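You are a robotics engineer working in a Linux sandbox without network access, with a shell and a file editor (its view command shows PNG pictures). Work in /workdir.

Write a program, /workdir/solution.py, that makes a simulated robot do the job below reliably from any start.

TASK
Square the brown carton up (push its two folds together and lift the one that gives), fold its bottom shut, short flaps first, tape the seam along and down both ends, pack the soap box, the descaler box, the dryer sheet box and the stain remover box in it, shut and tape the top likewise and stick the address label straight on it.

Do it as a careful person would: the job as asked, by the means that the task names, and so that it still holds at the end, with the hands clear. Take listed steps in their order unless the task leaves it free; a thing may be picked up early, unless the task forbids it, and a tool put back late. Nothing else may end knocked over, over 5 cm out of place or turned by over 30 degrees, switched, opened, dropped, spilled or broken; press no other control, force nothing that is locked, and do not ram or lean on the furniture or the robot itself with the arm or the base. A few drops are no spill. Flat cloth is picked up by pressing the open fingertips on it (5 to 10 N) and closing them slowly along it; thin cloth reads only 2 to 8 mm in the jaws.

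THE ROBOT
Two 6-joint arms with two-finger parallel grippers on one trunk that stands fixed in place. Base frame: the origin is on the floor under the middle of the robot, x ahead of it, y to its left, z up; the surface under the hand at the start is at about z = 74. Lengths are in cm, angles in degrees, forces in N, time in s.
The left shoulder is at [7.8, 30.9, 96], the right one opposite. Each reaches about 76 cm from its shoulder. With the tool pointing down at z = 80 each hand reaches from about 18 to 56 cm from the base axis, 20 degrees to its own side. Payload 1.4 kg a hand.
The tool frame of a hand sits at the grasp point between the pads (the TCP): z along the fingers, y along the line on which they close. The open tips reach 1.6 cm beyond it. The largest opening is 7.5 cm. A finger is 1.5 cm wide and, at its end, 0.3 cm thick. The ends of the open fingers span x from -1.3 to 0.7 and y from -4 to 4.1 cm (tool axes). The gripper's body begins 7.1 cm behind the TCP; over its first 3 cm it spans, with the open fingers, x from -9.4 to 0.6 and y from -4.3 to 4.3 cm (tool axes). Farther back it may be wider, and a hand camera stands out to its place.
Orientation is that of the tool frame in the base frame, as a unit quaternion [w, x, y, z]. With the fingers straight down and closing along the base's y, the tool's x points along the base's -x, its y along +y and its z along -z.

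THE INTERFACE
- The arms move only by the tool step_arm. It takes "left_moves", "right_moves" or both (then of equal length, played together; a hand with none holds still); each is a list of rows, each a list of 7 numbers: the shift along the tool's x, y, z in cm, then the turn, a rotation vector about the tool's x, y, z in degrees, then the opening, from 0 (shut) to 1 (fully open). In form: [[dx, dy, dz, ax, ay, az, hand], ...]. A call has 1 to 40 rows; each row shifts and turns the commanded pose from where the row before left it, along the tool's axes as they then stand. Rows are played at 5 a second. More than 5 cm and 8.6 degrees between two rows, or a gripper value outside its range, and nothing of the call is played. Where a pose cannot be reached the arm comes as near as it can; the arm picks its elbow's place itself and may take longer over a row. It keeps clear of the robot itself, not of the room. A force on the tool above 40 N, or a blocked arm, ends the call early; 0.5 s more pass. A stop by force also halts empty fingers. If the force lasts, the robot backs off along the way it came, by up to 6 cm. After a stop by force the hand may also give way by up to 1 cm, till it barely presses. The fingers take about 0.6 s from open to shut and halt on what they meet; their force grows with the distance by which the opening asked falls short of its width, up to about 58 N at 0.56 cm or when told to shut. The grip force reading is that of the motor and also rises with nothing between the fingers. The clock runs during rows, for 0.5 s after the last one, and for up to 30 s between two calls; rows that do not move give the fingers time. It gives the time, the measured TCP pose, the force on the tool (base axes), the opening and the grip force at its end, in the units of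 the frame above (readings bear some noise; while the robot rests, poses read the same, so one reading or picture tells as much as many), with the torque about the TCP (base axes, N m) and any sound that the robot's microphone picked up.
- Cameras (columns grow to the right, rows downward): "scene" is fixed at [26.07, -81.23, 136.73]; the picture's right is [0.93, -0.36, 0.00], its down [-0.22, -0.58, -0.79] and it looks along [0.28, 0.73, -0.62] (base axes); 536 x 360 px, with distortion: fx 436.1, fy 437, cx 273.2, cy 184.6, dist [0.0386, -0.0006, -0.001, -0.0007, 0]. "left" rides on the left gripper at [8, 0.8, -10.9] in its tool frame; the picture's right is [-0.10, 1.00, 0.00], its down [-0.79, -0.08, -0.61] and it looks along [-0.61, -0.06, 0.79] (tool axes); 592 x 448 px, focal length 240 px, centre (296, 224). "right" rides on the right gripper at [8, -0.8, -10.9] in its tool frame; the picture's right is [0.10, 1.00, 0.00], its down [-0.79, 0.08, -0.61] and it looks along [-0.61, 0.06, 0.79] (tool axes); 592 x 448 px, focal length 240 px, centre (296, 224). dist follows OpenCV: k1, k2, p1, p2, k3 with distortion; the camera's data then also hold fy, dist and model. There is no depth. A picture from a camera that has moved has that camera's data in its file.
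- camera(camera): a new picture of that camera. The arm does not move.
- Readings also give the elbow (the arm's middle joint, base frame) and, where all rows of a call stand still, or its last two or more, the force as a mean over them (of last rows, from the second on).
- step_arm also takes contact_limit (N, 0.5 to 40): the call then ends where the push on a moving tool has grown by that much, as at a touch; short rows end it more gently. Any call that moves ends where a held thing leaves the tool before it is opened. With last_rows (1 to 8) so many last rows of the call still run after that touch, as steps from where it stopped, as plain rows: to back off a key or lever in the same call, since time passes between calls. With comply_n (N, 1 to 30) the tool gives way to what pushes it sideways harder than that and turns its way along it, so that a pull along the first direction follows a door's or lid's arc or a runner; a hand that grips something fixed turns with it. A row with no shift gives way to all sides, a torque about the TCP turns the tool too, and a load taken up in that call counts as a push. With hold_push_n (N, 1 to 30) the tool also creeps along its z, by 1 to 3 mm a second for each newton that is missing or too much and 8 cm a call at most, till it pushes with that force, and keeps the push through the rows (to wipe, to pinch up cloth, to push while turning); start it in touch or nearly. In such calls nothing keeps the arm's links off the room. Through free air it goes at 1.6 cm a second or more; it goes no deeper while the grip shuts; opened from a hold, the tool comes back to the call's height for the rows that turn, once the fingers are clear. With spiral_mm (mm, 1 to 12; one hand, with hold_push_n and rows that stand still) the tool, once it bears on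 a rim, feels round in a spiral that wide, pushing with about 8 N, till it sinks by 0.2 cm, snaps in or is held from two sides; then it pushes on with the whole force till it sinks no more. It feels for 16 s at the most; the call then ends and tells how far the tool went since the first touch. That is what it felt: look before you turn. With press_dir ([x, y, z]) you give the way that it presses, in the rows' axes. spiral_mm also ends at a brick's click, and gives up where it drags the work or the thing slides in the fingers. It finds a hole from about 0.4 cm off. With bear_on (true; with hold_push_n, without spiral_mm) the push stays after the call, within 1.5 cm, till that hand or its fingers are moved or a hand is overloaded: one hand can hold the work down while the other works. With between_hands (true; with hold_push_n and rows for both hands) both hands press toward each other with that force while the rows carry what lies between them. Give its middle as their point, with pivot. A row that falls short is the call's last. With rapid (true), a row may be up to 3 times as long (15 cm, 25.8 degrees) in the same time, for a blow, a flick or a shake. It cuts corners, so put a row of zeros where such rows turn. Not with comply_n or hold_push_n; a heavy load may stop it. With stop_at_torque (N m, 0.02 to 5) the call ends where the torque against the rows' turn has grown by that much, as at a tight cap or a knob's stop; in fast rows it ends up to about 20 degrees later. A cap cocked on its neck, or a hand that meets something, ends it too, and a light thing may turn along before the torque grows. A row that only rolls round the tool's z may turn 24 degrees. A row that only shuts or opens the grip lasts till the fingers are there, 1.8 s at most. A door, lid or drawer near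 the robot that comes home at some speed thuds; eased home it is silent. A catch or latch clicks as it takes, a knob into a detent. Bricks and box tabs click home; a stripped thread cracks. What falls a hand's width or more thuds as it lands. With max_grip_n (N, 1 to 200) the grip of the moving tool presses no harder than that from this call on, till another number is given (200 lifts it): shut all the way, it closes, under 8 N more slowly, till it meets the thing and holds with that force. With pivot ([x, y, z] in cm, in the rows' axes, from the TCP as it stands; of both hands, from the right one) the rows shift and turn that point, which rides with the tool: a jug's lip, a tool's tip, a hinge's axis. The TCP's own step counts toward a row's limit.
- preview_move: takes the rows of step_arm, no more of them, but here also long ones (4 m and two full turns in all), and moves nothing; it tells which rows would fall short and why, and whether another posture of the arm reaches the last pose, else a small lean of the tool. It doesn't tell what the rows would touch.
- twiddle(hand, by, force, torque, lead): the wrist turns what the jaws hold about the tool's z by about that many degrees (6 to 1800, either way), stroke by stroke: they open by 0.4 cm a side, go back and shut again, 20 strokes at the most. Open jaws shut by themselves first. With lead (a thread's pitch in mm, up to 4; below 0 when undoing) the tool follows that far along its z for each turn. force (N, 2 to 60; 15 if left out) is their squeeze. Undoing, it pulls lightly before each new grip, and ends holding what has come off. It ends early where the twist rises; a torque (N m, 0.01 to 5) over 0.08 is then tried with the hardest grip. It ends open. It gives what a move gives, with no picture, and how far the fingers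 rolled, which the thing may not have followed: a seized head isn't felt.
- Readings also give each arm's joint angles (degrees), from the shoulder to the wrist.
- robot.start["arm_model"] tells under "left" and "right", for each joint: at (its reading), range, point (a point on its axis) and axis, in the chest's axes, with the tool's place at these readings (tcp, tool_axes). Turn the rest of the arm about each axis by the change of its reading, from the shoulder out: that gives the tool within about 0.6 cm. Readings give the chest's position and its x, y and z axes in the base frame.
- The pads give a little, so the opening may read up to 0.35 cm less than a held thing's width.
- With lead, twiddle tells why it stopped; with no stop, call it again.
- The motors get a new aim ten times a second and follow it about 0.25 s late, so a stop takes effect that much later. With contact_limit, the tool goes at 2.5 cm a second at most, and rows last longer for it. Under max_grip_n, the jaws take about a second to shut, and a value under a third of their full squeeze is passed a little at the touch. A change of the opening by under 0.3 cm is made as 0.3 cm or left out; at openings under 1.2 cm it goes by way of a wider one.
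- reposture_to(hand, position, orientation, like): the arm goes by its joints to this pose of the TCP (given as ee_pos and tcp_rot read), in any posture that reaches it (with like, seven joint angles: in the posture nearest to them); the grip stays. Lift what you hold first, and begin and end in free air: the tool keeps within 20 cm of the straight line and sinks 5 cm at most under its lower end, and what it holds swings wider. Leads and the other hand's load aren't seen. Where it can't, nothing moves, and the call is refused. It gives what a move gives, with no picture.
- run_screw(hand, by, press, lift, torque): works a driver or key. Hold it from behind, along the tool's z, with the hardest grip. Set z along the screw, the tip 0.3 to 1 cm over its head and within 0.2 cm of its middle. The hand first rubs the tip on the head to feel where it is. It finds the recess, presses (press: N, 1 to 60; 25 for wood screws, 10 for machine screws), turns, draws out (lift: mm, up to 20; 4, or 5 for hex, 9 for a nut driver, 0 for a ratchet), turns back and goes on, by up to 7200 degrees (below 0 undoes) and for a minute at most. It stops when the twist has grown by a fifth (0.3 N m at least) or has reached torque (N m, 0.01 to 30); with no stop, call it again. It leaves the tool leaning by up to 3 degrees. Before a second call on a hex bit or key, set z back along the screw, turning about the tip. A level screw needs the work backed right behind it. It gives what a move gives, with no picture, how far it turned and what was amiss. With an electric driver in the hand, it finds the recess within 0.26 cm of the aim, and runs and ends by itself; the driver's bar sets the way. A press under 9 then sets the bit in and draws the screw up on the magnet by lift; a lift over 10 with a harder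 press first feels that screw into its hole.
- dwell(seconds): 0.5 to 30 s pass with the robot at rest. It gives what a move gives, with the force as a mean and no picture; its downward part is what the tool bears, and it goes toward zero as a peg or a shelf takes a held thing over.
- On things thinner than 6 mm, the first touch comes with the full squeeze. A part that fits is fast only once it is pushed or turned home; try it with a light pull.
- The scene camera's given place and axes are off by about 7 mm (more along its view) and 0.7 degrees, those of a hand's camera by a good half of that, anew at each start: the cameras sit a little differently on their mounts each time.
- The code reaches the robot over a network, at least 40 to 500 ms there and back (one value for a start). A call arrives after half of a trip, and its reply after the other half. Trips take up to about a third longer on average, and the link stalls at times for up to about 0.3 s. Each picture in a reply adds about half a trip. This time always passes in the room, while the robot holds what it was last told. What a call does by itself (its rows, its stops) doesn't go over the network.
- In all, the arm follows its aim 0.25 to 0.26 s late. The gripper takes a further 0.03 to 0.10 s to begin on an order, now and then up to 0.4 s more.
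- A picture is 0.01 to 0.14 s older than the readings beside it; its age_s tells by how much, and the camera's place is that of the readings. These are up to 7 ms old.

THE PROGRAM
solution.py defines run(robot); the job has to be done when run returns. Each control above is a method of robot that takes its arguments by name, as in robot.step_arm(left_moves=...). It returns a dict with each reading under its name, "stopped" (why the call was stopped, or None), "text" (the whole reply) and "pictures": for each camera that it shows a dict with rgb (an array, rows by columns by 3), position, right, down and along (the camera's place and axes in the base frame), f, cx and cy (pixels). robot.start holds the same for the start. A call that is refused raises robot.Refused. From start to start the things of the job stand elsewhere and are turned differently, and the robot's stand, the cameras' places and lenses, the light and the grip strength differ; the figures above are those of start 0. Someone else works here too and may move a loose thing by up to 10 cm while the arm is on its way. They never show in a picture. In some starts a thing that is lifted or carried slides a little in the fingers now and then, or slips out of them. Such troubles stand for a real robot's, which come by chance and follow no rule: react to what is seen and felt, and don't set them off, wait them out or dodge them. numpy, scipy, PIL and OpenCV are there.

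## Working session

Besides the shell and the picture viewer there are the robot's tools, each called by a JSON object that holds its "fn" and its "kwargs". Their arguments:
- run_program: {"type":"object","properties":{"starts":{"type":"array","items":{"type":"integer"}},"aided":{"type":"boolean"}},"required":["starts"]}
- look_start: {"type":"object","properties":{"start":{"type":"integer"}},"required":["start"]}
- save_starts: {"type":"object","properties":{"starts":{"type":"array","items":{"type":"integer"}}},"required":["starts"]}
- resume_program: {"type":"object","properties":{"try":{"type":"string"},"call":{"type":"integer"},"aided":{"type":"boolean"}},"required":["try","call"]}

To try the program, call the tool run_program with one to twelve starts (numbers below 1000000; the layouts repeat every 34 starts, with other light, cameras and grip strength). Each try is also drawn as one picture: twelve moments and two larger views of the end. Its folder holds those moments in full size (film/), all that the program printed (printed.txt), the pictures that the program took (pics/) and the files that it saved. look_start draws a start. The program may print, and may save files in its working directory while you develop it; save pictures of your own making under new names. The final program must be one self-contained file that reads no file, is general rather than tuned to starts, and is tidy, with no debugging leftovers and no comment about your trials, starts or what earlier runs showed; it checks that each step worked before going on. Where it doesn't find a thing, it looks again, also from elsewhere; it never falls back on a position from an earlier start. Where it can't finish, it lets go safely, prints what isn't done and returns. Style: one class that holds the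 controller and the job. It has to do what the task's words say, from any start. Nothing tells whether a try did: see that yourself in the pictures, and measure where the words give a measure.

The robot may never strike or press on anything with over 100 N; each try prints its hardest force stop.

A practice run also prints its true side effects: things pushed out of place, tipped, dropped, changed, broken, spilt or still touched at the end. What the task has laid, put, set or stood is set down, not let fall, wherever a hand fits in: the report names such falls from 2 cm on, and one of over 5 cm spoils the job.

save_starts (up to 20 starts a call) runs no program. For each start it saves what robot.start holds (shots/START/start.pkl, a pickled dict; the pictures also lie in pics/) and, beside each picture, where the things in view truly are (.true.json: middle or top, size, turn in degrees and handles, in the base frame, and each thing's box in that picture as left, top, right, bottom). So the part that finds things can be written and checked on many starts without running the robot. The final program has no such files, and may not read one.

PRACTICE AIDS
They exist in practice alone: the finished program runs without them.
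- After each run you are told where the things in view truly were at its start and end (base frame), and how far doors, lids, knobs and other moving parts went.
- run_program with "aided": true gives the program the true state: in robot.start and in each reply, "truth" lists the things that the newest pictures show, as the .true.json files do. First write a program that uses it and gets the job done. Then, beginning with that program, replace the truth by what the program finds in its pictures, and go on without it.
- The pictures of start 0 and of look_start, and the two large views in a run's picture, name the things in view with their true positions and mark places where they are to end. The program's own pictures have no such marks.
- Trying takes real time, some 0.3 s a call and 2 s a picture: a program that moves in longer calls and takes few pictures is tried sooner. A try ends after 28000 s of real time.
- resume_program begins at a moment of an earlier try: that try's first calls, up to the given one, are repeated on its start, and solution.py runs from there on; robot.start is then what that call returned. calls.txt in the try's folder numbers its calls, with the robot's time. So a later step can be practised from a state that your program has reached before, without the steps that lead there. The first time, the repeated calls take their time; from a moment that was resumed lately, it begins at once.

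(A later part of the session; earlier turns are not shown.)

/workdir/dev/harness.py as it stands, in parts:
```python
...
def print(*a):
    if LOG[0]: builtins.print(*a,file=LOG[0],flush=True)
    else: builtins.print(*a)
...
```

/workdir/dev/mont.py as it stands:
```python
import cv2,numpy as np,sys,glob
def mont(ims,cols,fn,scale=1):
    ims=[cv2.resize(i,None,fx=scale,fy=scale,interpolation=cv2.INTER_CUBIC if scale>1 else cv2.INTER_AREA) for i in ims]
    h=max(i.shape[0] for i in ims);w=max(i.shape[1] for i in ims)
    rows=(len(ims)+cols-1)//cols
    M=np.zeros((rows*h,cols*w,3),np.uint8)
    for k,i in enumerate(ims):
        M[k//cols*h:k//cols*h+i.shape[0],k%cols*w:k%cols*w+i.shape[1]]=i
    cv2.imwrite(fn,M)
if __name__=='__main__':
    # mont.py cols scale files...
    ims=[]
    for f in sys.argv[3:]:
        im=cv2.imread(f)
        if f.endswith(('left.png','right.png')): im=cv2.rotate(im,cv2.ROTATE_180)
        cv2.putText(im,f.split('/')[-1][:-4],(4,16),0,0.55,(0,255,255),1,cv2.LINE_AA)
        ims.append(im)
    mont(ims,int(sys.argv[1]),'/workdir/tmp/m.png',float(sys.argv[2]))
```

{"fn": "run_program", "kwargs": {"starts": [2000,2001,2002,2003,2004,2005,2006,2007,2008,2009,2010,2011], "aided": false}}

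```text
start 2000: the program ran to its end; ended at 1202 s after 592 calls; force stops 0; side effects: none; picture: runs/106_start2000/film.png
truly, at the start (base frame, cm): brown carton middle [44.5, -11.5, 74.2], turned -83.0 degrees; soap box middle [58.6, 26.0, 75.6], turned 147.0 degrees; brown carton inside top [40.1, -12.0, 81.8], turned -83.0 degrees; descaler box middle [47.1, 20.3, 76.1], turned -29.0 degrees; dryer sheet box middle [49.2, 10.4, 75.8], turned -10.0 degrees; stain remover box middle [67.3, -3.0, 75.8], turned -79.0 degrees; address label middle [70.3, 17.0, 81.5], turned -111.0 degrees; brown carton left bottom flap middle [35.7, -9.6, 74.8], turned to 0.0 degrees (shut 90.0, open 0.0); brown carton front bottom flap middle [35.7, -12.6, 74.2], turned to 0.0 degrees (shut 90.0, open 0.0); brown carton back bottom flap middle [37.5, -27.5, 75.1], turned to 0.0 degrees (shut 90.0, open 0.0); brown carton left wall middle [44.1, -8.5, 74.8], turned to 2.0 degrees (shut 90.0, open 0.0); brown carton right bottom flap middle [38.3, -30.4, 74.4], turned to -0.0 degrees (shut 90.0, open 0.0); pump housing middle [47.5, 46.0, 77.2], turned -90.0 degrees; brown carton back wall middle [46.3, -26.4, 75.1], turned to 178.0 degrees (shut 90.0, open 0.0); brown carton right wall middle [46.7, -29.4, 74.4], turned to 2.0 degrees (shut 90.0, open 0.0); brown carton left top flap middle [52.6, -7.5, 74.8], turned to 0.0 degrees (shut 90.0, open 0.0)
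truly, at the end (base frame, cm): brown carton middle [48.3, -14.7, 79.2], turned -52.0 degrees; address label middle [40.1, -22.1, 84.5], turned -142.0 degrees; pump housing middle [47.5, 46.0, 77.2], turned -90.0 degrees; brown carton back wall middle [36.1, -24.1, 79.2], turned to 89.6 degrees (shut 90.0, open 0.0); pump gasket middle [54.9, 66.0, 81.3], turned -90.0 degrees; brown carton back top flap middle [39.1, -21.7, 84.3], turned to 90.2 degrees (shut 90.0, open 0.0); brown carton right top flap middle [46.4, -24.8, 83.9], turned to 89.9 degrees (shut 90.0, open 0.0); scrap tray middle [59.4, 47.0, 75.2], turned -90.0 degrees; brown carton right wall middle [48.7, -27.8, 79.2], turned to 90.4 degrees (shut 90.0, open 0.0)
truly, parts that move: brown carton left bottom flap turns from 90 (shut) to 0 (open) degrees: 0 at the start, -0.1 to 128.8 on the way, 89.7 at the end; brown carton front bottom flap turns from 90 (shut) to 0 (open) degrees: 0 at the start, -1.1 to 90.3 on the way, 90.1 at the end; brown carton back bottom flap turns from 90 (shut) to 0 (open) degrees: 0 at the start, -2.4 to 90.3 on the way, 90.1 at the end; brown carton left wall turns from 90 (shut) to 0 (open) degrees: 2 at the start, 2 to 135 on the way, 90.4 at the end; brown carton right bottom flap turns from 90 (shut) to 0 (open) degrees: -0 at the start, -0 to 118.6 on the way, 89.8 at the end; brown carton back wall turns from 90 (shut) to 0 (open) degrees: 178 at the start, 45 to 178 on the way, 89.6 at the end; brown carton right wall turns from 90 (shut) to 0 (open) degrees: 2 at the start, 2 to 135 on the way, 90.4 at the end; brown carton left top flap turns from 90 (shut) to 0 (open) degrees: 0 at the start, -1.5 to 130 on the way, 89.9 at the end
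The carton is packed, taped and labelled.

start 2001: the program ran to its end; ended at 1162 s after 616 calls; force stops 0; side effects: none; picture: runs/106_start2001/film.png
truly, at the start (base frame, cm): brown carton middle [46.6, -11.2, 74.2], turned -62.0 degrees; soap box middle [48.2, 6.8, 75.6], turned 3.0 degrees; brown carton inside top [42.7, -13.3, 81.8], turned -62.0 degrees; descaler box middle [35.6, 7.1, 76.1], turned -98.0 degrees; dryer sheet box middle [39.1, 17.9, 75.8], turned 86.0 degrees; stain remover box middle [67.1, -6.9, 75.8], turned 49.0 degrees; address label middle [60.4, 11.4, 81.5], turned -118.0 degrees; pump housing middle [42.5, 46.0, 77.2], turned -90.0 degrees; brown carton left bottom flap middle [37.7, -12.5, 74.8], turned to 0.0 degrees (shut 90.0, open 0.0); brown carton front bottom flap middle [38.8, -15.4, 74.2], turned to 0.0 degrees (shut 90.0, open 0.0); brown carton left wall middle [45.2, -8.5, 74.8], turned to 2.0 degrees (shut 90.0, open 0.0); pump gasket middle [49.9, 66.0, 81.3], turned -90.0 degrees; scrap tray middle [54.4, 47.0, 75.2], turned -90.0 degrees; brown carton back bottom flap middle [45.9, -28.6, 75.1], turned to 0.0 degrees (shut 90.0, open 0.0); brown carton left top flap middle [52.6, -4.5, 74.8], turned to 0.0 degrees (shut 90.0, open 0.0); brown carton front top flap middle [54.4, -6.9, 74.2], turned to 0.0 degrees (shut 90.0, open 0.0)
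truly, at the end (base frame, cm): brown carton middle [47.8, -14.9, 79.2], turned -54.0 degrees; address label middle [38.5, -20.5, 84.5], turned -145.0 degrees; pump housing middle [42.5, 46.0, 77.2], turned -90.0 degrees; brown carton back wall middle [35.4, -24.0, 79.2], turned to 89.9 degrees (shut 90.0, open 0.0); scrap tray middle [54.4, 47.0, 75.2], turned -90.0 degrees; brown carton back top flap middle [38.4, -21.7, 84.3], turned to 90.2 degrees (shut 90.0, open 0.0); red tape gun middle [54.6, -48.8, 76.9], turned 9.0 degrees
truly, parts that move: brown carton left bottom flap turns from 90 (shut) to 0 (open) degrees: 0 at the start, 0 to 126.4 on the way, 89.8 at the end; brown carton front bottom flap turns from 90 (shut) to 0 (open) degrees: 0 at the start, 0 to 90.3 on the way, 90.1 at the end; brown carton left wall turns from 90 (shut) to 0 (open) degrees: 2 at the start, 2 to 135 on the way, 90.1 at the end; brown carton back bottom flap turns from 90 (shut) to 0 (open) degrees: 0 at the start, -3.4 to 90.3 on the way, 90 at the end; brown carton left top flap turns from 90 (shut) to 0 (open) degrees: 0 at the start, -1.5 to 130 on the way, 89.9 at the end; brown carton front top flap turns from 90 (shut) to 0 (open) degrees: 0 at the start, -1.7 to 90.3 on the way, 90.2 at the end; brown carton back wall turns from 90 (shut) to 0 (open) degrees: 178 at the start, 45 to 178 on the way, 89.9 at the end; brown carton right bottom flap turns from 90 (shut) to 0 (open) degrees: -0 at the start, -0 to 122.1 on the way, 89.7 at the end
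The carton is packed, taped and labelled.

start 2002: the program ran to its end; ended at 1215 s after 594 calls; force stops 0; side effects: none; picture: runs/106_start2002/film.png
truly, at the start (base frame, cm): brown carton middle [49.3, -17.2, 74.2], turned -83.0 degrees; soap box middle [42.0, 21.1, 75.6], turned 101.0 degrees; brown carton inside top [44.9, -17.8, 81.8], turned -83.0 degrees; descaler box middle [36.3, -1.3, 76.1], turned -130.0 degrees; dryer sheet box middle [47.5, 7.6, 75.8], turned 154.0 degrees; stain remover box middle [68.0, -3.0, 75.8], turned -156.0 degrees; address label middle [63.0, 11.2, 81.5], turned -117.0 degrees; brown carton left bottom flap middle [40.5, -15.3, 74.8], turned to 0.0 degrees (shut 90.0, open 0.0); brown carton front bottom flap middle [40.5, -18.3, 74.2], turned to 0.0 degrees (shut 90.0, open 0.0); brown carton left wall middle [48.9, -14.2, 74.8], turned to 2.0 degrees (shut 90.0, open 0.0); brown carton back bottom flap middle [42.4, -33.2, 75.1], turned to 0.0 degrees (shut 90.0, open 0.0); brown carton right bottom flap middle [43.1, -36.1, 74.4], turned to -0.0 degrees (shut 90.0, open 0.0); brown carton back wall middle [51.2, -32.1, 75.1], turned to 178.0 degrees (shut 90.0, open 0.0); brown carton left top flap middle [57.3, -13.2, 74.8], turned to 0.0 degrees (shut 90.0, open 0.0); brown carton front top flap middle [58.1, -16.1, 74.2], turned to 0.0 degrees (shut 90.0, open 0.0); brown carton right wall middle [51.5, -35.1, 74.4], turned to 2.0 degrees (shut 90.0, open 0.0)
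truly, at the end (base frame, cm): brown carton middle [47.6, -14.6, 79.2], turned -53.0 degrees; address label middle [39.1, -20.7, 84.5], turned -143.0 degrees; pump housing middle [42.5, 41.0, 77.2], turned -90.0 degrees; pump gasket middle [49.9, 61.0, 81.3], turned -90.0 degrees; brown carton back wall middle [35.2, -23.6, 79.2], turned to 89.0 degrees (shut 90.0, open 0.0); scrap tray middle [54.4, 42.0, 75.2], turned -90.0 degrees; brown carton back top flap middle [38.2, -21.3, 84.3], turned to 90.2 degrees (shut 90.0, open 0.0); brown carton right top flap middle [45.6, -24.6, 83.9], turned to 89.9 degrees (shut 90.0, open 0.0); brown carton right wall middle [47.8, -27.7, 79.2], turned to 91.0 degrees (shut 90.0, open 0.0)
truly, parts that move: brown carton left bottom flap turns from 90 (shut) to 0 (open) degrees: 0 at the start, -0.1 to 131.8 on the way, 89.7 at the end; brown carton front bottom flap turns from 90 (shut) to 0 (open) degrees: 0 at the start, -1.6 to 90.3 on the way, 90.1 at the end; brown carton left wall turns from 90 (shut) to 0 (open) degrees: 2 at the start, 2 to 135 on the way, 91 at the end; brown carton back bottom flap turns from 90 (shut) to 0 (open) degrees: 0 at the start, -2.5 to 90.3 on the way, 90 at the end; brown carton right bottom flap turns from 90 (shut) to 0 (open) degrees: -0 at the start, -0 to 117.2 on the way, 89.8 at the end; brown carton back wall turns from 90 (shut) to 0 (open) degrees: 178 at the start, 45 to 178 on the way, 89 at the end; brown carton left top flap turns from 90 (shut) to 0 (open) degrees: 0 at the start, -1.5 to 123.4 on the way, 89.9 at the end; brown carton front top flap turns from 90 (shut) to 0 (open) degrees: 0 at the start, -2 to 90.3 on the way, 90.2 at the end
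The carton is packed, taped and labelled.

start 2003: the program ran to its end; ended at 1110 s after 582 calls; force stops 0; side effects: none; picture: runs/106_start2003/film.png
truly, at the start (base frame, cm): brown carton middle [31.0, -11.8, 74.2], turned -89.0 degrees; soap box middle [30.9, 27.6, 75.6], turned 11.0 degrees; brown carton inside top [26.5, -11.8, 81.8], turned -89.0 degrees; descaler box middle [44.2, 21.8, 76.1], turned 0.0 degrees; dryer sheet box middle [36.7, 6.1, 75.8], turned 80.0 degrees; stain remover box middle [52.7, -1.2, 75.8], turned 115.0 degrees; address label middle [56.0, 17.1, 81.5], turned -91.0 degrees; brown carton left wall middle [30.9, -8.8, 74.8], turned to 2.0 degrees (shut 90.0, open 0.0); brown carton left top flap middle [39.4, -8.7, 74.8], turned to 0.0 degrees (shut 90.0, open 0.0); brown carton left bottom flap middle [22.5, -8.8, 74.8], turned to 0.0 degrees (shut 90.0, open 0.0); brown carton front top flap middle [39.9, -11.7, 74.2], turned to 0.0 degrees (shut 90.0, open 0.0); brown carton front bottom flap middle [22.1, -11.9, 74.2], turned to 0.0 degrees (shut 90.0, open 0.0); brown carton back wall middle [31.1, -26.8, 75.1], turned to 178.0 degrees (shut 90.0, open 0.0); brown carton back top flap middle [40.0, -26.7, 75.1], turned to 0.0 degrees (shut 90.0, open 0.0); brown carton back bottom flap middle [22.2, -26.9, 75.1], turned to 0.0 degrees (shut 90.0, open 0.0); brown carton right wall middle [31.2, -29.8, 74.4], turned to 2.0 degrees (shut 90.0, open 0.0)
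truly, at the end (base frame, cm): brown carton middle [45.7, -15.7, 79.2], turned -53.0 degrees; address label middle [37.3, -22.1, 84.6], turned -142.0 degrees; pump housing middle [32.5, 46.0, 77.2], turned -90.0 degrees; pump gasket middle [39.9, 66.0, 81.3], turned -90.0 degrees; scrap tray middle [44.4, 47.0, 75.2], turned -90.0 degrees; red tape gun middle [39.7, -45.1, 76.9], turned -5.0 degrees; brown carton back wall middle [33.4, -24.9, 79.2], turned to 89.7 degrees (shut 90.0, open 0.0); brown carton back top flap middle [36.4, -22.6, 84.3], turned to 90.2 degrees (shut 90.0, open 0.0); brown carton right top flap middle [43.7, -25.8, 83.9], turned to 89.9 degrees (shut 90.0, open 0.0); brown carton right wall middle [46.0, -28.8, 79.2], turned to 90.3 degrees (shut 90.0, open 0.0); brown carton left top flap middle [35.4, -14.8, 83.9], turned to 89.9 degrees (shut 90.0, open 0.0); brown carton front top flap middle [42.7, -18.0, 84.3], turned to 90.2 degrees (shut 90.0, open 0.0)
truly, parts that move: brown carton left wall turns from 90 (shut) to 0 (open) degrees: 2 at the start, 2 to 135 on the way, 90.3 at the end; brown carton left top flap turns from 90 (shut) to 0 (open) degrees: 0 at the start, -2 to 127 on the way, 89.9 at the end; brown carton left bottom flap turns from 90 (shut) to 0 (open) degrees: 0 at the start, -0.1 to 124.9 on the way, 89.7 at the end; brown carton front top flap turns from 90 (shut) to 0 (open) degrees: 0 at the start, -2.3 to 90.3 on the way, 90.2 at the end; brown carton front bottom flap turns from 90 (shut) to 0 (open) degrees: 0 at the start, -0.8 to 90.4 on the way, 90 at the end; brown carton back wall turns from 90 (shut) to 0 (open) degrees: 178 at the start, 45 to 178 on the way, 89.7 at the end; brown carton back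 top flap turns from 90 (shut) to 0 (open) degrees: 0 at the start, -3.8 to 90.3 on the way, 90.2 at the end; brown carton back bottom flap turns from 90 (shut) to 0 (open) degrees: 0 at the start, -1.8 to 90.3 on the way, 90 at the end
The carton is packed, taped and labelled.

start 2004: the program ran to its end; ended at 1280 s after 613 calls; force stops 0; side effects: none; picture: runs/106_start2004/film.png
truly, at the start (base frame, cm): brown carton middle [47.4, -11.5, 74.2], turned -90.0 degrees; soap box middle [38.8, 24.2, 75.6], turned 113.0 degrees; brown carton inside top [42.9, -11.5, 81.8], turned -90.0 degrees; descaler box middle [38.0, 10.7, 76.1], turned -46.0 degrees; dryer sheet box middle [52.2, 19.1, 75.8], turned 152.0 degrees; stain remover box middle [63.8, -1.0, 75.8], turned 73.0 degrees; address label middle [61.9, 15.5, 81.5], turned -90.0 degrees; brown carton front bottom flap middle [38.5, -11.5, 74.2], turned to 0.0 degrees (shut 90.0, open 0.0); brown carton left bottom flap middle [38.9, -8.5, 74.8], turned to 0.0 degrees (shut 90.0, open 0.0); brown carton back bottom flap middle [38.5, -26.5, 75.1], turned to 0.0 degrees (shut 90.0, open 0.0); pump housing middle [42.5, 46.0, 77.2], turned -90.0 degrees; brown carton left wall middle [47.4, -8.5, 74.8], turned to 2.0 degrees (shut 90.0, open 0.0); brown carton back wall middle [47.4, -26.5, 75.1], turned to 178.0 degrees (shut 90.0, open 0.0); pump gasket middle [49.9, 66.0, 81.3], turned -90.0 degrees; brown carton left top flap middle [55.9, -8.5, 74.8], turned to 0.0 degrees (shut 90.0, open 0.0); brown carton front top flap middle [56.3, -11.5, 74.2], turned to 0.0 degrees (shut 90.0, open 0.0)
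truly, at the end (base frame, cm): brown carton middle [48.1, -14.8, 79.2], turned -53.0 degrees; address label middle [39.4, -21.4, 84.5], turned -144.0 degrees; pump housing middle [42.5, 46.0, 77.2], turned -90.0 degrees; pump gasket middle [49.9, 66.0, 81.3], turned -90.0 degrees; brown carton back wall middle [35.8, -24.0, 79.2], turned to 90.0 degrees (shut 90.0, open 0.0); brown carton back top flap middle [38.9, -21.7, 84.3], turned to 90.2 degrees (shut 90.0, open 0.0); scrap tray middle [54.4, 47.0, 75.2], turned -90.0 degrees; red tape gun middle [52.9, -50.4, 76.9], turned 11.0 degrees; brown carton right wall middle [48.4, -28.0, 79.2], turned to 90.0 degrees (shut 90.0, open 0.0)
truly, parts that move: brown carton front bottom flap turns from 90 (shut) to 0 (open) degrees: 0 at the start, -0.1 to 90.3 on the way, 90.1 at the end; brown carton left bottom flap turns from 90 (shut) to 0 (open) degrees: 0 at the start, -0.1 to 127.8 on the way, 89.8 at the end; brown carton back bottom flap turns from 90 (shut) to 0 (open) degrees: 0 at the start, -1.5 to 90.3 on the way, 90 at the end; brown carton left wall turns from 90 (shut) to 0 (open) degrees: 2 at the start, 2 to 135 on the way, 90 at the end; brown carton back wall turns from 90 (shut) to 0 (open) degrees: 178 at the start, 45 to 178 on the way, 90 at the end; brown carton left top flap turns from 90 (shut) to 0 (open) degrees: 0 at the start, -1.5 to 130.1 on the way, 89.9 at the end; brown carton front top flap turns from 90 (shut) to 0 (open) degrees: 0 at the start, -2.6 to 90.3 on the way, 90.2 at the end; brown carton back top flap turns from 90 (shut) to 0 (open) degrees: 0 at the start, -4.6 to 90.3 on the way, 90.2 at the end
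The carton is packed, taped and labelled.

start 2005: the program ran to its end; ended at 940 s after 590 calls; force stops 1, the hardest at 51 N; side effects: none; picture: runs/106_start2005/film.png
truly, at the start (base frame, cm): brown carton middle [38.1, -14.6, 74.2], turned -102.0 degrees; soap box middle [42.1, 15.2, 75.6], turned 97.0 degrees; brown carton inside top [33.8, -13.7, 81.8], turned -102.0 degrees; descaler box middle [32.3, 5.1, 76.1], turned -165.0 degrees; dryer sheet box middle [29.9, 23.3, 75.8], turned 62.0 degrees; stain remover box middle [45.6, 2.4, 75.8], turned -145.0 degrees; address label middle [55.0, 18.1, 81.5], turned -87.0 degrees; pump housing middle [32.5, 46.0, 77.2], turned -90.0 degrees; brown carton left bottom flap middle [30.5, -9.9, 74.8], turned to 0.0 degrees (shut 90.0, open 0.0); brown carton front bottom flap middle [29.5, -12.8, 74.2], turned to 0.0 degrees (shut 90.0, open 0.0); brown carton left wall middle [38.8, -11.6, 74.8], turned to 2.0 degrees (shut 90.0, open 0.0); pump gasket middle [39.9, 66.0, 81.3], turned -90.0 degrees; brown carton back bottom flap middle [26.4, -27.4, 75.1], turned to 0.0 degrees (shut 90.0, open 0.0); scrap tray middle [44.4, 47.0, 75.2], turned -90.0 degrees; brown carton right bottom flap middle [26.2, -30.5, 74.4], turned to -0.0 degrees (shut 90.0, open 0.0); brown carton back wall middle [35.1, -29.3, 75.1], turned to 178.0 degrees (shut 90.0, open 0.0)
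truly, at the end (base frame, cm): brown carton middle [48.1, -21.3, 79.2], turned -90.0 degrees; soap box middle [38.0, -16.8, 76.3], turned -91.0 degrees; brown carton inside top [40.4, -21.3, 74.8], turned -90.0 degrees; descaler box middle [44.5, -17.5, 76.8], turned 75.0 degrees; dryer sheet box middle [24.4, 21.1, 75.8], turned 63.0 degrees; stain remover box middle [43.8, -26.9, 76.5], turned -81.0 degrees; address label middle [55.0, 18.1, 81.5], turned -87.0 degrees; brown carton back top flap middle [32.7, -21.1, 88.1], turned to 0.1 degrees (shut 90.0, open 0.0); brown carton right top flap middle [40.4, -31.8, 87.7], turned to 1.2 degrees (shut 90.0, open 0.0); brown carton front top flap middle [48.2, -21.3, 88.1], turned to -1.4 degrees (shut 90.0, open 0.0); brown carton left top flap middle [40.4, -10.5, 87.7], turned to -0.7 degrees (shut 90.0, open 0.0); brown carton back wall middle [32.7, -21.1, 79.2], turned to 89.0 degrees (shut 90.0, open 0.0); brown carton right wall middle [40.4, -31.9, 79.2], turned to 91.0 degrees (shut 90.0, open 0.0); brown carton left wall middle [40.4, -10.5, 79.2], turned to 91.0 degrees (shut 90.0, open 0.0); brown carton right bottom flap middle [40.5, -28.1, 74.6], turned to 89.9 degrees (shut 90.0, open 0.0); brown carton back bottom flap middle [36.5, -21.1, 74.2], turned to 90.2 degrees (shut 90.0, open 0.0)
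truly, parts that move: brown carton left bottom flap turns from 90 (shut) to 0 (open) degrees: 0 at the start, -0.1 to 130.9 on the way, 89.8 at the end; brown carton front bottom flap turns from 90 (shut) to 0 (open) degrees: 0 at the start, -1.4 to 90.3 on the way, 90.2 at the end; brown carton left wall turns from 90 (shut) to 0 (open) degrees: 2 at the start, 2 to 135 on the way, 91 at the end; brown carton back bottom flap turns from 90 (shut) to 0 (open) degrees: 0 at the start, -3.2 to 90.3 on the way, 90.2 at the end; brown carton right bottom flap turns from 90 (shut) to 0 (open) degrees: -0 at the start, -0 to 116 on the way, 89.9 at the end; brown carton back wall turns from 90 (shut) to 0 (open) degrees: 178 at the start, 45 to 178 on the way, 89 at the end; brown carton right wall turns from 90 (shut) to 0 (open) degrees: 2 at the start, 2 to 135 on the way, 91 at the end; brown carton right top flap turns from 90 (shut) to 0 (open) degrees: -0 at the start, -0 to 4.1 on the way, 1.2 at the end
Stopped because the dryer sheet box was not found. Not done: pack the boxes, fold its top shut, tape its top, stick the label on, put the tape gun back.

start 2006: the program ran to its end; ended at 1384 s after 612 calls; force stops 1, the hardest at 40 N; side effects: none; picture: runs/106_start2006/film.png
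truly, at the start (base frame, cm): brown carton middle [52.2, -19.9, 74.2], turned -90.0 degrees; soap box middle [41.6, 1.5, 75.6], turned 46.0 degrees; brown carton inside top [47.8, -19.9, 81.8], turned -90.0 degrees; descaler box middle [49.3, 18.7, 76.1], turned -100.0 degrees; dryer sheet box middle [51.9, 5.2, 75.8], turned -90.0 degrees; stain remover box middle [53.4, -5.3, 75.8], turned 174.0 degrees; address label middle [62.2, 14.0, 81.5], turned -75.0 degrees; brown carton left bottom flap middle [43.7, -16.9, 74.8], turned to 0.0 degrees (shut 90.0, open 0.0); brown carton front bottom flap middle [43.3, -19.9, 74.2], turned to 0.0 degrees (shut 90.0, open 0.0); brown carton back bottom flap middle [43.4, -34.9, 75.1], turned to 0.0 degrees (shut 90.0, open 0.0); pump housing middle [42.5, 41.0, 77.2], turned -90.0 degrees; brown carton left wall middle [52.2, -16.9, 74.8], turned to 2.0 degrees (shut 90.0, open 0.0); brown carton right bottom flap middle [43.8, -37.9, 74.4], turned to -0.0 degrees (shut 90.0, open 0.0); brown carton back wall middle [52.3, -34.9, 75.1], turned to 178.0 degrees (shut 90.0, open 0.0); brown carton right wall middle [52.3, -37.9, 74.4], turned to 2.0 degrees (shut 90.0, open 0.0); brown carton left top flap middle [60.7, -16.9, 74.8], turned to 0.0 degrees (shut 90.0, open 0.0)
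truly, at the end (base frame, cm): brown carton middle [47.8, -16.1, 79.2], turned -52.0 degrees; address label middle [39.3, -22.7, 84.5], turned -143.0 degrees; pump housing middle [42.5, 41.0, 77.2], turned -90.0 degrees; pump gasket middle [49.9, 61.0, 81.3], turned -90.0 degrees; brown carton back wall middle [35.3, -25.1, 79.2], turned to 88.5 degrees (shut 90.0, open 0.0); scrap tray middle [54.4, 42.0, 75.2], turned -90.0 degrees; brown carton back top flap middle [38.4, -22.8, 84.3], turned to 90.2 degrees (shut 90.0, open 0.0); brown carton right top flap middle [45.8, -26.0, 83.9], turned to 89.9 degrees (shut 90.0, open 0.0); brown carton right wall middle [48.1, -29.1, 79.2], turned to 91.5 degrees (shut 90.0, open 0.0); brown carton left top flap middle [37.3, -15.2, 83.9], turned to 89.9 degrees (shut 90.0, open 0.0)
truly, parts that move: brown carton left bottom flap turns from 90 (shut) to 0 (open) degrees: 0 at the start, 0 to 127.8 on the way, 89.7 at the end; brown carton front bottom flap turns from 90 (shut) to 0 (open) degrees: 0 at the start, -1.2 to 90.3 on the way, 90 at the end; brown carton back bottom flap turns from 90 (shut) to 0 (open) degrees: 0 at the start, -3 to 90.3 on the way, 90 at the end; brown carton left wall turns from 90 (shut) to 0 (open) degrees: 2 at the start, 2 to 135 on the way, 91.5 at the end; brown carton right bottom flap turns from 90 (shut) to 0 (open) degrees: -0 at the start, -0.4 to 120 on the way, 89.8 at the end; brown carton back wall turns from 90 (shut) to 0 (open) degrees: 178 at the start, 45 to 178 on the way, 88.5 at the end; brown carton right wall turns from 90 (shut) to 0 (open) degrees: 2 at the start, 2 to 135 on the way, 91.5 at the end; brown carton left top flap turns from 90 (shut) to 0 (open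) degrees: 0 at the start, -1.5 to 123 on the way, 89.9 at the end
The carton is packed, taped and labelled.

start 2007: the program ran to its end; ended at 1282 s after 669 calls; force stops 0; side effects: none; picture: runs/106_start2007/film.png
truly, at the start (base frame, cm): soap box middle [32.0, 0.8, 75.6], turned -64.0 degrees; brown carton inside top [35.5, -23.7, 81.8], turned -104.0 degrees; descaler box middle [47.8, 8.6, 76.1], turned -116.0 degrees; dryer sheet box middle [42.7, -4.9, 75.8], turned 171.0 degrees; stain remover box middle [60.8, -8.0, 75.8], turned 2.0 degrees; address label middle [59.2, 6.3, 81.5], turned -98.0 degrees; pump housing middle [37.5, 36.0, 77.2], turned -90.0 degrees; brown carton left bottom flap middle [32.3, -19.8, 74.8], turned to 0.0 degrees (shut 90.0, open 0.0); brown carton front bottom flap middle [31.2, -22.6, 74.2], turned to 0.0 degrees (shut 90.0, open 0.0); brown carton left wall middle [40.5, -21.9, 74.8], turned to 2.0 degrees (shut 90.0, open 0.0); brown carton back bottom flap middle [27.4, -37.1, 75.1], turned to 0.0 degrees (shut 90.0, open 0.0); brown carton back wall middle [36.0, -39.3, 75.1], turned to 178.0 degrees (shut 90.0, open 0.0); pump gasket middle [44.9, 56.0, 81.3], turned -90.0 degrees; brown carton right bottom flap middle [27.1, -40.1, 74.4], turned to -0.0 degrees (shut 90.0, open 0.0); brown carton left top flap middle [48.8, -24.0, 74.8], turned to 0.0 degrees (shut 90.0, open 0.0); brown carton right wall middle [35.3, -42.3, 74.4], turned to 2.0 degrees (shut 90.0, open 0.0)
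truly, at the end (base frame, cm): brown carton middle [48.1, -14.7, 79.2], turned -50.0 degrees; address label middle [40.1, -21.4, 84.5], turned -139.0 degrees; pump housing middle [37.5, 36.0, 77.2], turned -90.0 degrees; red tape gun middle [44.1, -63.0, 76.9], turned 8.0 degrees; scrap tray middle [49.4, 37.0, 75.2], turned -90.0 degrees; brown carton back wall middle [36.2, -24.4, 79.2], turned to 88.9 degrees (shut 90.0, open 0.0); brown carton back top flap middle [39.1, -21.9, 84.3], turned to 90.2 degrees (shut 90.0, open 0.0); brown carton right wall middle [49.0, -27.7, 79.2], turned to 91.1 degrees (shut 90.0, open 0.0)
truly, parts that move: brown carton left bottom flap turns from 90 (shut) to 0 (open) degrees: 0 at the start, -0.5 to 129 on the way, 89.8 at the end; brown carton front bottom flap turns from 90 (shut) to 0 (open) degrees: 0 at the start, -0.5 to 90.3 on the way, 90.1 at the end; brown carton left wall turns from 90 (shut) to 0 (open) degrees: 2 at the start, 2 to 135 on the way, 91.1 at the end; brown carton back bottom flap turns from 90 (shut) to 0 (open) degrees: 0 at the start, -2.2 to 90.3 on the way, 90.1 at the end; brown carton back wall turns from 90 (shut) to 0 (open) degrees: 178 at the start, 45 to 178 on the way, 88.9 at the end; brown carton right bottom flap turns from 90 (shut) to 0 (open) degrees: -0 at the start, -0 to 116.7 on the way, 89.8 at the end; brown carton left top flap turns from 90 (shut) to 0 (open) degrees: 0 at the start, -2.2 to 125.9 on the way, 89.9 at the end; brown carton right wall turns from 90 (shut) to 0 (open) degrees: 2 at the start, 2 to 135 on the way, 91.1 at the end
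The carton is packed, taped and labelled.

start 2008: the program ran to its end; ended at 1244 s after 637 calls; force stops 0; side effects: none; picture: runs/106_start2008/film.png
truly, at the start (base frame, cm): soap box middle [37.3, 10.6, 75.6], turned 88.0 degrees; brown carton inside top [45.9, -2.5, 81.8], turned -110.0 degrees; descaler box middle [66.3, 7.8, 76.1], turned -6.0 degrees; dryer sheet box middle [46.7, 20.6, 75.8], turned 69.0 degrees; stain remover box middle [68.1, -3.6, 75.8], turned -58.0 degrees; address label middle [62.4, 26.4, 81.5], turned -93.0 degrees; brown carton left bottom flap middle [43.1, 1.7, 74.8], turned to 0.0 degrees (shut 90.0, open 0.0); brown carton front bottom flap middle [41.7, -1.0, 74.2], turned to 0.0 degrees (shut 90.0, open 0.0); pump housing middle [42.5, 51.0, 77.2], turned -90.0 degrees; brown carton left wall middle [51.1, -1.2, 74.8], turned to 2.0 degrees (shut 90.0, open 0.0); brown carton right bottom flap middle [36.0, -18.1, 74.4], turned to -0.0 degrees (shut 90.0, open 0.0); brown carton right wall middle [44.0, -21.0, 74.4], turned to 2.0 degrees (shut 90.0, open 0.0); label feeder middle [64.9, 26.3, 77.7], turned -93.0 degrees; red tape gun middle [56.2, -44.9, 76.9], turned 2.0 degrees; brown carton back bottom flap middle [36.7, -15.2, 75.1], turned to 0.0 degrees (shut 90.0, open 0.0); brown carton back wall middle [45.0, -18.2, 75.1], turned to 178.0 degrees (shut 90.0, open 0.0)
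truly, at the end (base frame, cm): brown carton middle [48.1, -15.3, 79.2], turned -52.0 degrees; address label middle [39.8, -22.1, 84.5], turned -141.0 degrees; pump housing middle [42.5, 51.0, 77.2], turned -90.0 degrees; brown carton back wall middle [36.2, -25.0, 79.2], turned to 91.1 degrees (shut 90.0, open 0.0); brown carton back top flap middle [39.2, -22.7, 84.3], turned to 90.2 degrees (shut 90.0, open 0.0); pump gasket middle [49.9, 71.0, 81.3], turned -90.0 degrees; scrap tray middle [54.4, 52.0, 75.2], turned -90.0 degrees; brown carton right top flap middle [46.4, -25.6, 83.9], turned to 89.9 degrees (shut 90.0, open 0.0); brown carton right wall middle [48.8, -28.5, 79.2], turned to 88.9 degrees (shut 90.0, open 0.0); red tape gun middle [56.1, -45.0, 76.9], turned 2.0 degrees
truly, parts that move: brown carton left bottom flap turns from 90 (shut) to 0 (open) degrees: 0 at the start, -0.6 to 134.1 on the way, 89.7 at the end; brown carton front bottom flap turns from 90 (shut) to 0 (open) degrees: 0 at the start, -1.7 to 90.3 on the way, 90 at the end; brown carton left wall turns from 90 (shut) to 0 (open) degrees: 2 at the start, 2 to 135 on the way, 88.9 at the end; brown carton right bottom flap turns from 90 (shut) to 0 (open) degrees: -0 at the start, -0 to 117.1 on the way, 89.7 at the end; brown carton right wall turns from 90 (shut) to 0 (open) degrees: 2 at the start, 2 to 135 on the way, 88.9 at the end; brown carton back bottom flap turns from 90 (shut) to 0 (open) degrees: 0 at the start, -2.8 to 90.3 on the way, 90 at the end; brown carton back wall turns from 90 (shut) to 0 (open) degrees: 178 at the start, 45 to 178 on the way, 91.1 at the end; brown carton left top flap turns from 90 (shut) to 0 (open) degrees: 0 at the start, 0 to 131.2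 on the way, 89.9 at the end
The carton is packed, taped and labelled.

start 2009: the program ran to its end; ended at 1405 s after 724 calls; force stops 1, the hardest at 40 N; side effects: none; picture: runs/106_start2009/film.png
truly, at the start (base frame, cm): brown carton middle [42.4, -1.5, 74.2], turned -90.0 degrees; soap box middle [29.6, 16.2, 75.6], turned 169.0 degrees; brown carton inside top [37.9, -1.5, 81.8], turned -90.0 degrees; descaler box middle [44.7, 35.2, 76.1], turned 68.0 degrees; dryer sheet box middle [46.5, 22.9, 75.8], turned 116.0 degrees; stain remover box middle [57.9, 13.4, 75.8], turned -13.0 degrees; address label middle [56.9, 25.5, 81.5], turned -90.0 degrees; brown carton front bottom flap middle [33.5, -1.5, 74.2], turned to 0.0 degrees (shut 90.0, open 0.0); brown carton left bottom flap middle [33.9, 1.5, 74.8], turned to 0.0 degrees (shut 90.0, open 0.0); brown carton back bottom flap middle [33.5, -16.5, 75.1], turned to 0.0 degrees (shut 90.0, open 0.0); brown carton left wall middle [42.4, 1.5, 74.8], turned to 2.0 degrees (shut 90.0, open 0.0); brown carton back wall middle [42.4, -16.5, 75.1], turned to 178.0 degrees (shut 90.0, open 0.0); brown carton left top flap middle [50.9, 1.5, 74.8], turned to 0.0 degrees (shut 90.0, open 0.0); brown carton front top flap middle [51.3, -1.5, 74.2], turned to 0.0 degrees (shut 90.0, open 0.0); brown carton back top flap middle [51.3, -16.5, 75.1], turned to 0.0 degrees (shut 90.0, open 0.0); label feeder middle [59.5, 25.5, 77.7], turned -90.0 degrees
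truly, at the end (base frame, cm): brown carton middle [47.0, -14.9, 79.2], turned -53.0 degrees; address label middle [38.4, -20.9, 84.5], turned -144.0 degrees; pump housing middle [37.5, 56.0, 77.2], turned -90.0 degrees; scrap tray middle [49.4, 57.0, 75.2], turned -90.0 degrees; brown carton back wall middle [34.6, -24.0, 79.2], turned to 89.7 degrees (shut 90.0, open 0.0); pump gasket middle [44.9, 76.0, 81.3], turned -90.0 degrees; red tape gun middle [48.5, -42.4, 76.9], turned 8.0 degrees; brown carton back top flap middle [37.6, -21.7, 84.3], turned to 90.2 degrees (shut 90.0, open 0.0); brown carton right top flap middle [44.9, -24.9, 83.9], turned to 89.9 degrees (shut 90.0, open 0.0); brown carton right wall middle [47.1, -28.0, 79.2], turned to 90.3 degrees (shut 90.0, open 0.0)
truly, parts that move: brown carton front bottom flap turns from 90 (shut) to 0 (open) degrees: 0 at the start, -0.2 to 90.3 on the way, 90 at the end; brown carton left bottom flap turns from 90 (shut) to 0 (open) degrees: 0 at the start, -0.1 to 135.5 on the way, 89.7 at the end; brown carton back bottom flap turns from 90 (shut) to 0 (open) degrees: 0 at the start, -2.2 to 90.3 on the way, 90 at the end; brown carton left wall turns from 90 (shut) to 0 (open) degrees: 2 at the start, 2 to 135 on the way, 90.3 at the end; brown carton back wall turns from 90 (shut) to 0 (open) degrees: 178 at the start, 45 to 178 on the way, 89.7 at the end; brown carton left top flap turns from 90 (shut) to 0 (open) degrees: 0 at the start, -0.9 to 129.9 on the way, 89.9 at the end; brown carton front top flap turns from 90 (shut) to 0 (open) degrees: 0 at the start, -2.5 to 90.3 on the way, 90.2 at the end; brown carton back top flap turns from 90 (shut) to 0 (open) degrees: 0 at the start, -1.6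 to 90.3 on the way, 90.2 at the end
The carton is packed, taped and labelled.

start 2010: the program ran to its end; ended at 1463 s after 681 calls; force stops 0; side effects: none; picture: runs/106_start2010/film.png
truly, at the start (base frame, cm): brown carton middle [43.9, -8.8, 74.2], turned -110.0 degrees; soap box middle [39.7, 9.1, 75.6], turned -115.0 degrees; brown carton inside top [39.7, -7.3, 81.8], turned -110.0 degrees; descaler box middle [31.6, 24.0, 76.1], turned -61.0 degrees; dryer sheet box middle [43.8, 24.2, 75.8], turned 146.0 degrees; stain remover box middle [60.3, 6.7, 75.8], turned -17.0 degrees; address label middle [57.3, 17.7, 81.5], turned -91.0 degrees; pump housing middle [37.5, 46.0, 77.2], turned -90.0 degrees; pump gasket middle [44.9, 66.0, 81.3], turned -90.0 degrees; brown carton front bottom flap middle [35.5, -5.8, 74.2], turned to 0.0 degrees (shut 90.0, open 0.0); brown carton back bottom flap middle [30.4, -19.9, 75.1], turned to 0.0 degrees (shut 90.0, open 0.0); brown carton left bottom flap middle [36.9, -3.1, 74.8], turned to 0.0 degrees (shut 90.0, open 0.0); brown carton right bottom flap middle [29.8, -22.9, 74.4], turned to -0.0 degrees (shut 90.0, open 0.0); scrap tray middle [49.4, 47.0, 75.2], turned -90.0 degrees; brown carton left wall middle [44.9, -6.0, 74.8], turned to 2.0 degrees (shut 90.0, open 0.0); brown carton back wall middle [38.8, -22.9, 75.1], turned to 178.0 degrees (shut 90.0, open 0.0)
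truly, at the end (base frame, cm): brown carton middle [47.3, -15.2, 79.2], turned -52.0 degrees; address label middle [39.4, -22.0, 84.5], turned -143.0 degrees; pump housing middle [37.5, 46.0, 77.2], turned -90.0 degrees; pump gasket middle [44.9, 66.0, 81.3], turned -90.0 degrees; scrap tray middle [49.4, 47.0, 75.2], turned -90.0 degrees; red tape gun middle [45.3, -47.4, 76.9], turned 5.0 degrees; brown carton back wall middle [35.1, -24.5, 79.2], turned to 89.3 degrees (shut 90.0, open 0.0); brown carton back top flap middle [38.1, -22.2, 84.3], turned to 90.2 degrees (shut 90.0, open 0.0); brown carton right top flap middle [45.5, -25.2, 83.9], turned to 89.9 degrees (shut 90.0, open 0.0); brown carton right wall middle [47.8, -28.3, 79.2], turned to 90.7 degrees (shut 90.0, open 0.0); brown carton left top flap middle [36.9, -14.5, 83.9], turned to 89.9 degrees (shut 90.0, open 0.0)
truly, parts that move: brown carton front bottom flap turns from 90 (shut) to 0 (open) degrees: 0 at the start, -0.8 to 90.3 on the way, 90.1 at the end; brown carton back bottom flap turns from 90 (shut) to 0 (open) degrees: 0 at the start, -2.4 to 90.3 on the way, 90 at the end; brown carton left bottom flap turns from 90 (shut) to 0 (open) degrees: 0 at the start, -0.1 to 129.3 on the way, 89.7 at the end; brown carton right bottom flap turns from 90 (shut) to 0 (open) degrees: -0 at the start, -0 to 116 on the way, 89.8 at the end; brown carton left wall turns from 90 (shut) to 0 (open) degrees: 2 at the start, 2 to 135 on the way, 90.7 at the end; brown carton back wall turns from 90 (shut) to 0 (open) degrees: 178 at the start, 45 to 178 on the way, 89.3 at the end; brown carton right wall turns from 90 (shut) to 0 (open) degrees: 2 at the start, 2 to 135 on the way, 90.7 at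 the end; brown carton right top flap turns from 90 (shut) to 0 (open) degrees: -0 at the start, -0 to 110.6 on the way, 89.9 at the end
The carton is packed, taped and labelled.

start 2011: the program ran to its end; ended at 1211 s after 599 calls; force stops 0; side effects: none; picture: runs/106_start2011/film.png
truly, at the start (base frame, cm): brown carton middle [42.9, -19.4, 74.2], turned -85.0 degrees; soap box middle [51.4, 2.0, 75.6], turned 73.0 degrees; brown carton inside top [38.5, -19.7, 81.8], turned -85.0 degrees; descaler box middle [40.3, 8.5, 76.1], turned -115.0 degrees; dryer sheet box middle [37.3, 21.9, 75.8], turned 62.0 degrees; stain remover box middle [61.7, 0.7, 75.8], turned 58.0 degrees; address label middle [57.1, 18.5, 81.5], turned -90.0 degrees; brown carton left bottom flap middle [34.2, -17.0, 74.8], turned to 0.0 degrees (shut 90.0, open 0.0); brown carton front bottom flap middle [34.1, -20.1, 74.2], turned to 0.0 degrees (shut 90.0, open 0.0); pump housing middle [42.5, 41.0, 77.2], turned -90.0 degrees; brown carton left wall middle [42.7, -16.4, 74.8], turned to 2.0 degrees (shut 90.0, open 0.0); brown carton back bottom flap middle [35.2, -35.0, 75.1], turned to 0.0 degrees (shut 90.0, open 0.0); brown carton back wall middle [44.1, -34.3, 75.1], turned to 178.0 degrees (shut 90.0, open 0.0); brown carton right bottom flap middle [35.9, -38.0, 74.4], turned to -0.0 degrees (shut 90.0, open 0.0); brown carton left top flap middle [51.1, -15.7, 74.8], turned to 0.0 degrees (shut 90.0, open 0.0); brown carton front top flap middle [51.8, -18.7, 74.2], turned to 0.0 degrees (shut 90.0, open 0.0)
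truly, at the end (base frame, cm): brown carton middle [47.3, -15.3, 79.2], turned -52.0 degrees; address label middle [38.6, -22.0, 84.5], turned -142.0 degrees; pump gasket middle [49.9, 61.0, 81.3], turned -90.0 degrees; scrap tray middle [54.4, 42.0, 75.2], turned -90.0 degrees; brown carton back wall middle [35.2, -24.7, 79.2], turned to 89.8 degrees (shut 90.0, open 0.0); brown carton back top flap middle [38.2, -22.3, 84.3], turned to 90.2 degrees (shut 90.0, open 0.0); red tape gun middle [54.2, -56.5, 76.9], turned 17.0 degrees; brown carton right wall middle [47.9, -28.4, 79.2], turned to 90.2 degrees (shut 90.0, open 0.0)
truly, parts that move: brown carton left bottom flap turns from 90 (shut) to 0 (open) degrees: 0 at the start, -0.1 to 126.5 on the way, 89.9 at the end; brown carton front bottom flap turns from 90 (shut) to 0 (open) degrees: 0 at the start, -1.2 to 90.3 on the way, 90.1 at the end; brown carton left wall turns from 90 (shut) to 0 (open) degrees: 2 at the start, 2 to 135 on the way, 90.2 at the end; brown carton back bottom flap turns from 90 (shut) to 0 (open) degrees: 0 at the start, -2.6 to 90.3 on the way, 90 at the end; brown carton back wall turns from 90 (shut) to 0 (open) degrees: 178 at the start, 45 to 178 on the way, 89.8 at the end; brown carton right bottom flap turns from 90 (shut) to 0 (open) degrees: -0 at the start, -0 to 117.1 on the way, 89.8 at the end; brown carton left top flap turns from 90 (shut) to 0 (open) degrees: 0 at the start, -1.4 to 130 on the way, 89.9 at the end; brown carton front top flap turns from 90 (shut) to 0 (open) degrees: 0 at the start, -1.8 to 90.3 on the way, 90.2 at the end
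The carton is packed, taped and labelled.
```

```bash
cd /workdir; cat dev/upic.py; ls runs/106_start2005; grep -n -i "stop" runs/106_start200{5,6,9}/calls.txt | cut -c1-260; sed -n 1,3p runs/106_start2005/calls.txt; awk 'NR>=350' runs/106_start2005/calls.txt | awk '{printf "%s ", $0; print ""}' | cut -c1-60 | head -12
```

```text
"""dev/upic.py cols scale RUN name ... : montage of a plain run's pictures (name = 250_left)"""
import sys,cv2; sys.path.insert(0,'/workdir/dev')
from mont import mont
import glob
ims=[]
for n in sys.argv[4:]:
    f=sorted(glob.glob(f'/workdir/runs/{sys.argv[3]}/pics/{n}*.png'))[0]
    im=cv2.imread(f)
    if 'scene' not in f: im=cv2.rotate(im,cv2.ROTATE_180)
    cv2.putText(im,f.split('/')[-1][:-4],(4,16),0,0.55,(0,255,255),1,cv2.LINE_AA); ims.append(im)
mont(ims,int(sys.argv[1]),'/workdir/tmp/m.png',float(sys.argv[2]))
calls.txt
film
film.png
pics
printed.txt
solution.py
1 2.5 s step_arm
2 5.5 s step_arm
3 5.5 s camera
350 616.9 s step_arm 
351 619.3 s step_arm 
352 619.4 s camera 
353 619.5 s camera 
354 619.7 s camera 
355 621.5 s step_arm 
356 623.5 s step_arm 
357 623.6 s camera 
358 623.8 s camera 
359 624.0 s camera 
360 627.8 s step_arm 
361 629.2 s step_arm 
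```

```bash
cd /workdir; export OMP_NUM_THREADS=1 OPENBLAS_NUM_THREADS=1; python - <<'E'
for s in(2005,2006,2009):
    L=[l.split() for l in open(f'runs/106_start{s}/calls.txt')]
    print(s,[l[0] for l in L if 'repost' in l[3]])
L=[l.split() for l in open('runs/106_start2005/calls.txt')]
print(''.join({'s':'.','c':'c','r':'R'}[l[3][0]]+(f'[{l[0]}]' if int(l[0])%20==0 else '') for l in L[240:]))
E
ls runs/106_start2005/pics | grep png | awk -F_ '$1>=250' | sed 's/.png//' | tr '\n' ' '
```

```text
2005 ['346', '347', '501', '503', '505', '507', '509', '511', '513', '515', '517', '519', '521', '523', '525']
2006 ['266', '267']
2009 ['298', '299']
....................[260]......ccc...........[280]ccc..............ccc[300]..cc...........cc...[320]..........c..ccc..cc[340].....RR....ccc..ccc.[360].ccc..ccc..ccc..ccc.[380]..ccc..ccc..ccc..ccc[400]..ccc..ccc..cc......[420].......cc..ccc..ccc.[440]cc...........c..ccc.[460].cc...........cc....[480]........c..ccc..cc..[500]R.R.R.R.R.R.R.R.R.R.[520]R.R.R......ccc..ccc.[540].ccc..ccc..ccc..ccc.[560]..ccc..ccc..ccc..ccc[580]..ccc..ccc
250_scene 299_scene 300_left 301_right 314_scene 315_left 316_right 332_scene 333_left 334_right 337_left 338_scene 350_right 351_scene 365_right 369_scene 370_left 371_right 374_left 375_scene 387_left 388_right 389_scene 392_left 393_right 394_scene 397_left 398_right 399_scene 402_left 403_right 404_scene 407_left 408_right 409_scene 412_left 413_right 414_scene 418_left 419_right 420_scene 423_left 424_right 425_scene 428_left 429_right 430_scene 433_left 434_right 435_scene 438_left 439_right 440_scene 443_left 444_right 445_scene 448_left 449_scene 463_right 464_scene 467_left 468_right 469_scene 472_left 473_right 474_scene 476_right 477_scene 489_right 492_scene 493_left 494_right 497_left 498_scene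 510_right 511_scene 524_right 527_scene 528_left 529_right 532_left 533_scene 567_left 568_right 569_scene 572_left 573_right 574_scene 577_left 578_right 579_scene 582_left 583_right 584_scene 587_left 588_right 589_scene 592_left 593_right 594_scene 598_left 599_right 600_scene 603_left 604_right 605_scene 608_left 609_right 610_scene 613_left 614_right 615_scene 618_left 619_right 620_scene 623_left 624_right 625_scene 
```

View /workdir/runs/106_start2005/film.png

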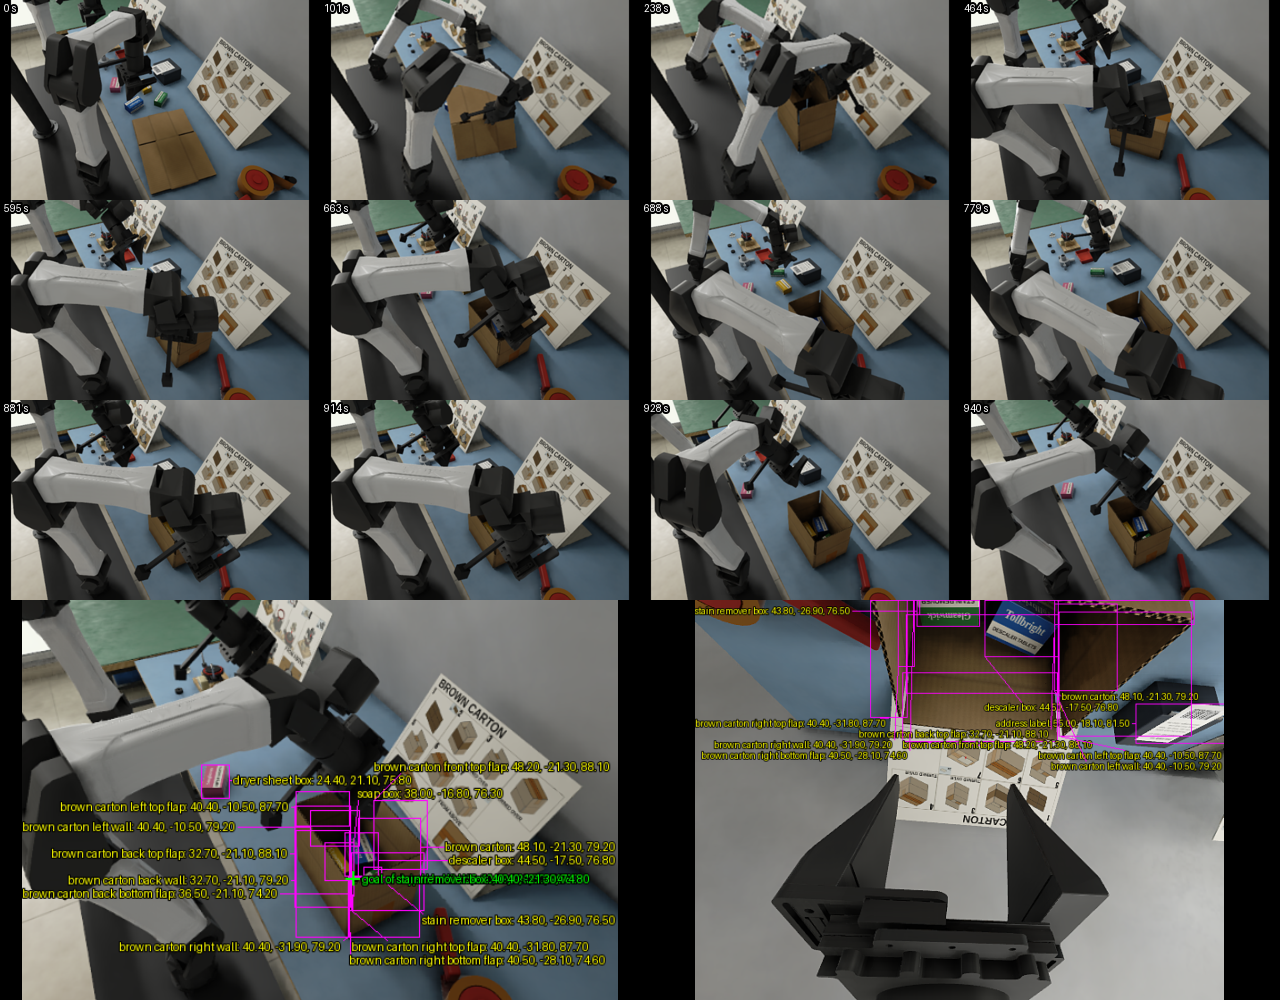

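```bash
cd /workdir; export OMP_NUM_THREADS=1 OPENBLAS_NUM_THREADS=1; python dev/upic.py 4 0.66 106_start2005 374 375 387 392 397 399 402 404 407 412 414 418; cat dev/replay.py | head -70
```

```text
"""replay(RUN, n): a Dev whose cameras give the pictures of that run from call n on"""
import sys; sys.path.insert(0,'/workdir/dev')
from harness import *
from rollerlog import load
def replay(run,n):
    shots=[s for s in load(f'/workdir/runs/{run}/shots.pkl') if s['n']>=n]
    p=Dev.__new__(Dev); p.__dict__.update(shots[0]['state']); p.reading=shots[0]['reading']
    class R:
        mock=False; T=shots[0]['T']; n=shots[0]['n']
        def camera(s,camera):
            d=shots.pop(0); assert d['camera']==camera,(d['camera'],d['n']); s.T=d['T']; s.n=d['n']; return {'pictures':{camera:d['pic']}}
    p.robot=R(); return p
```

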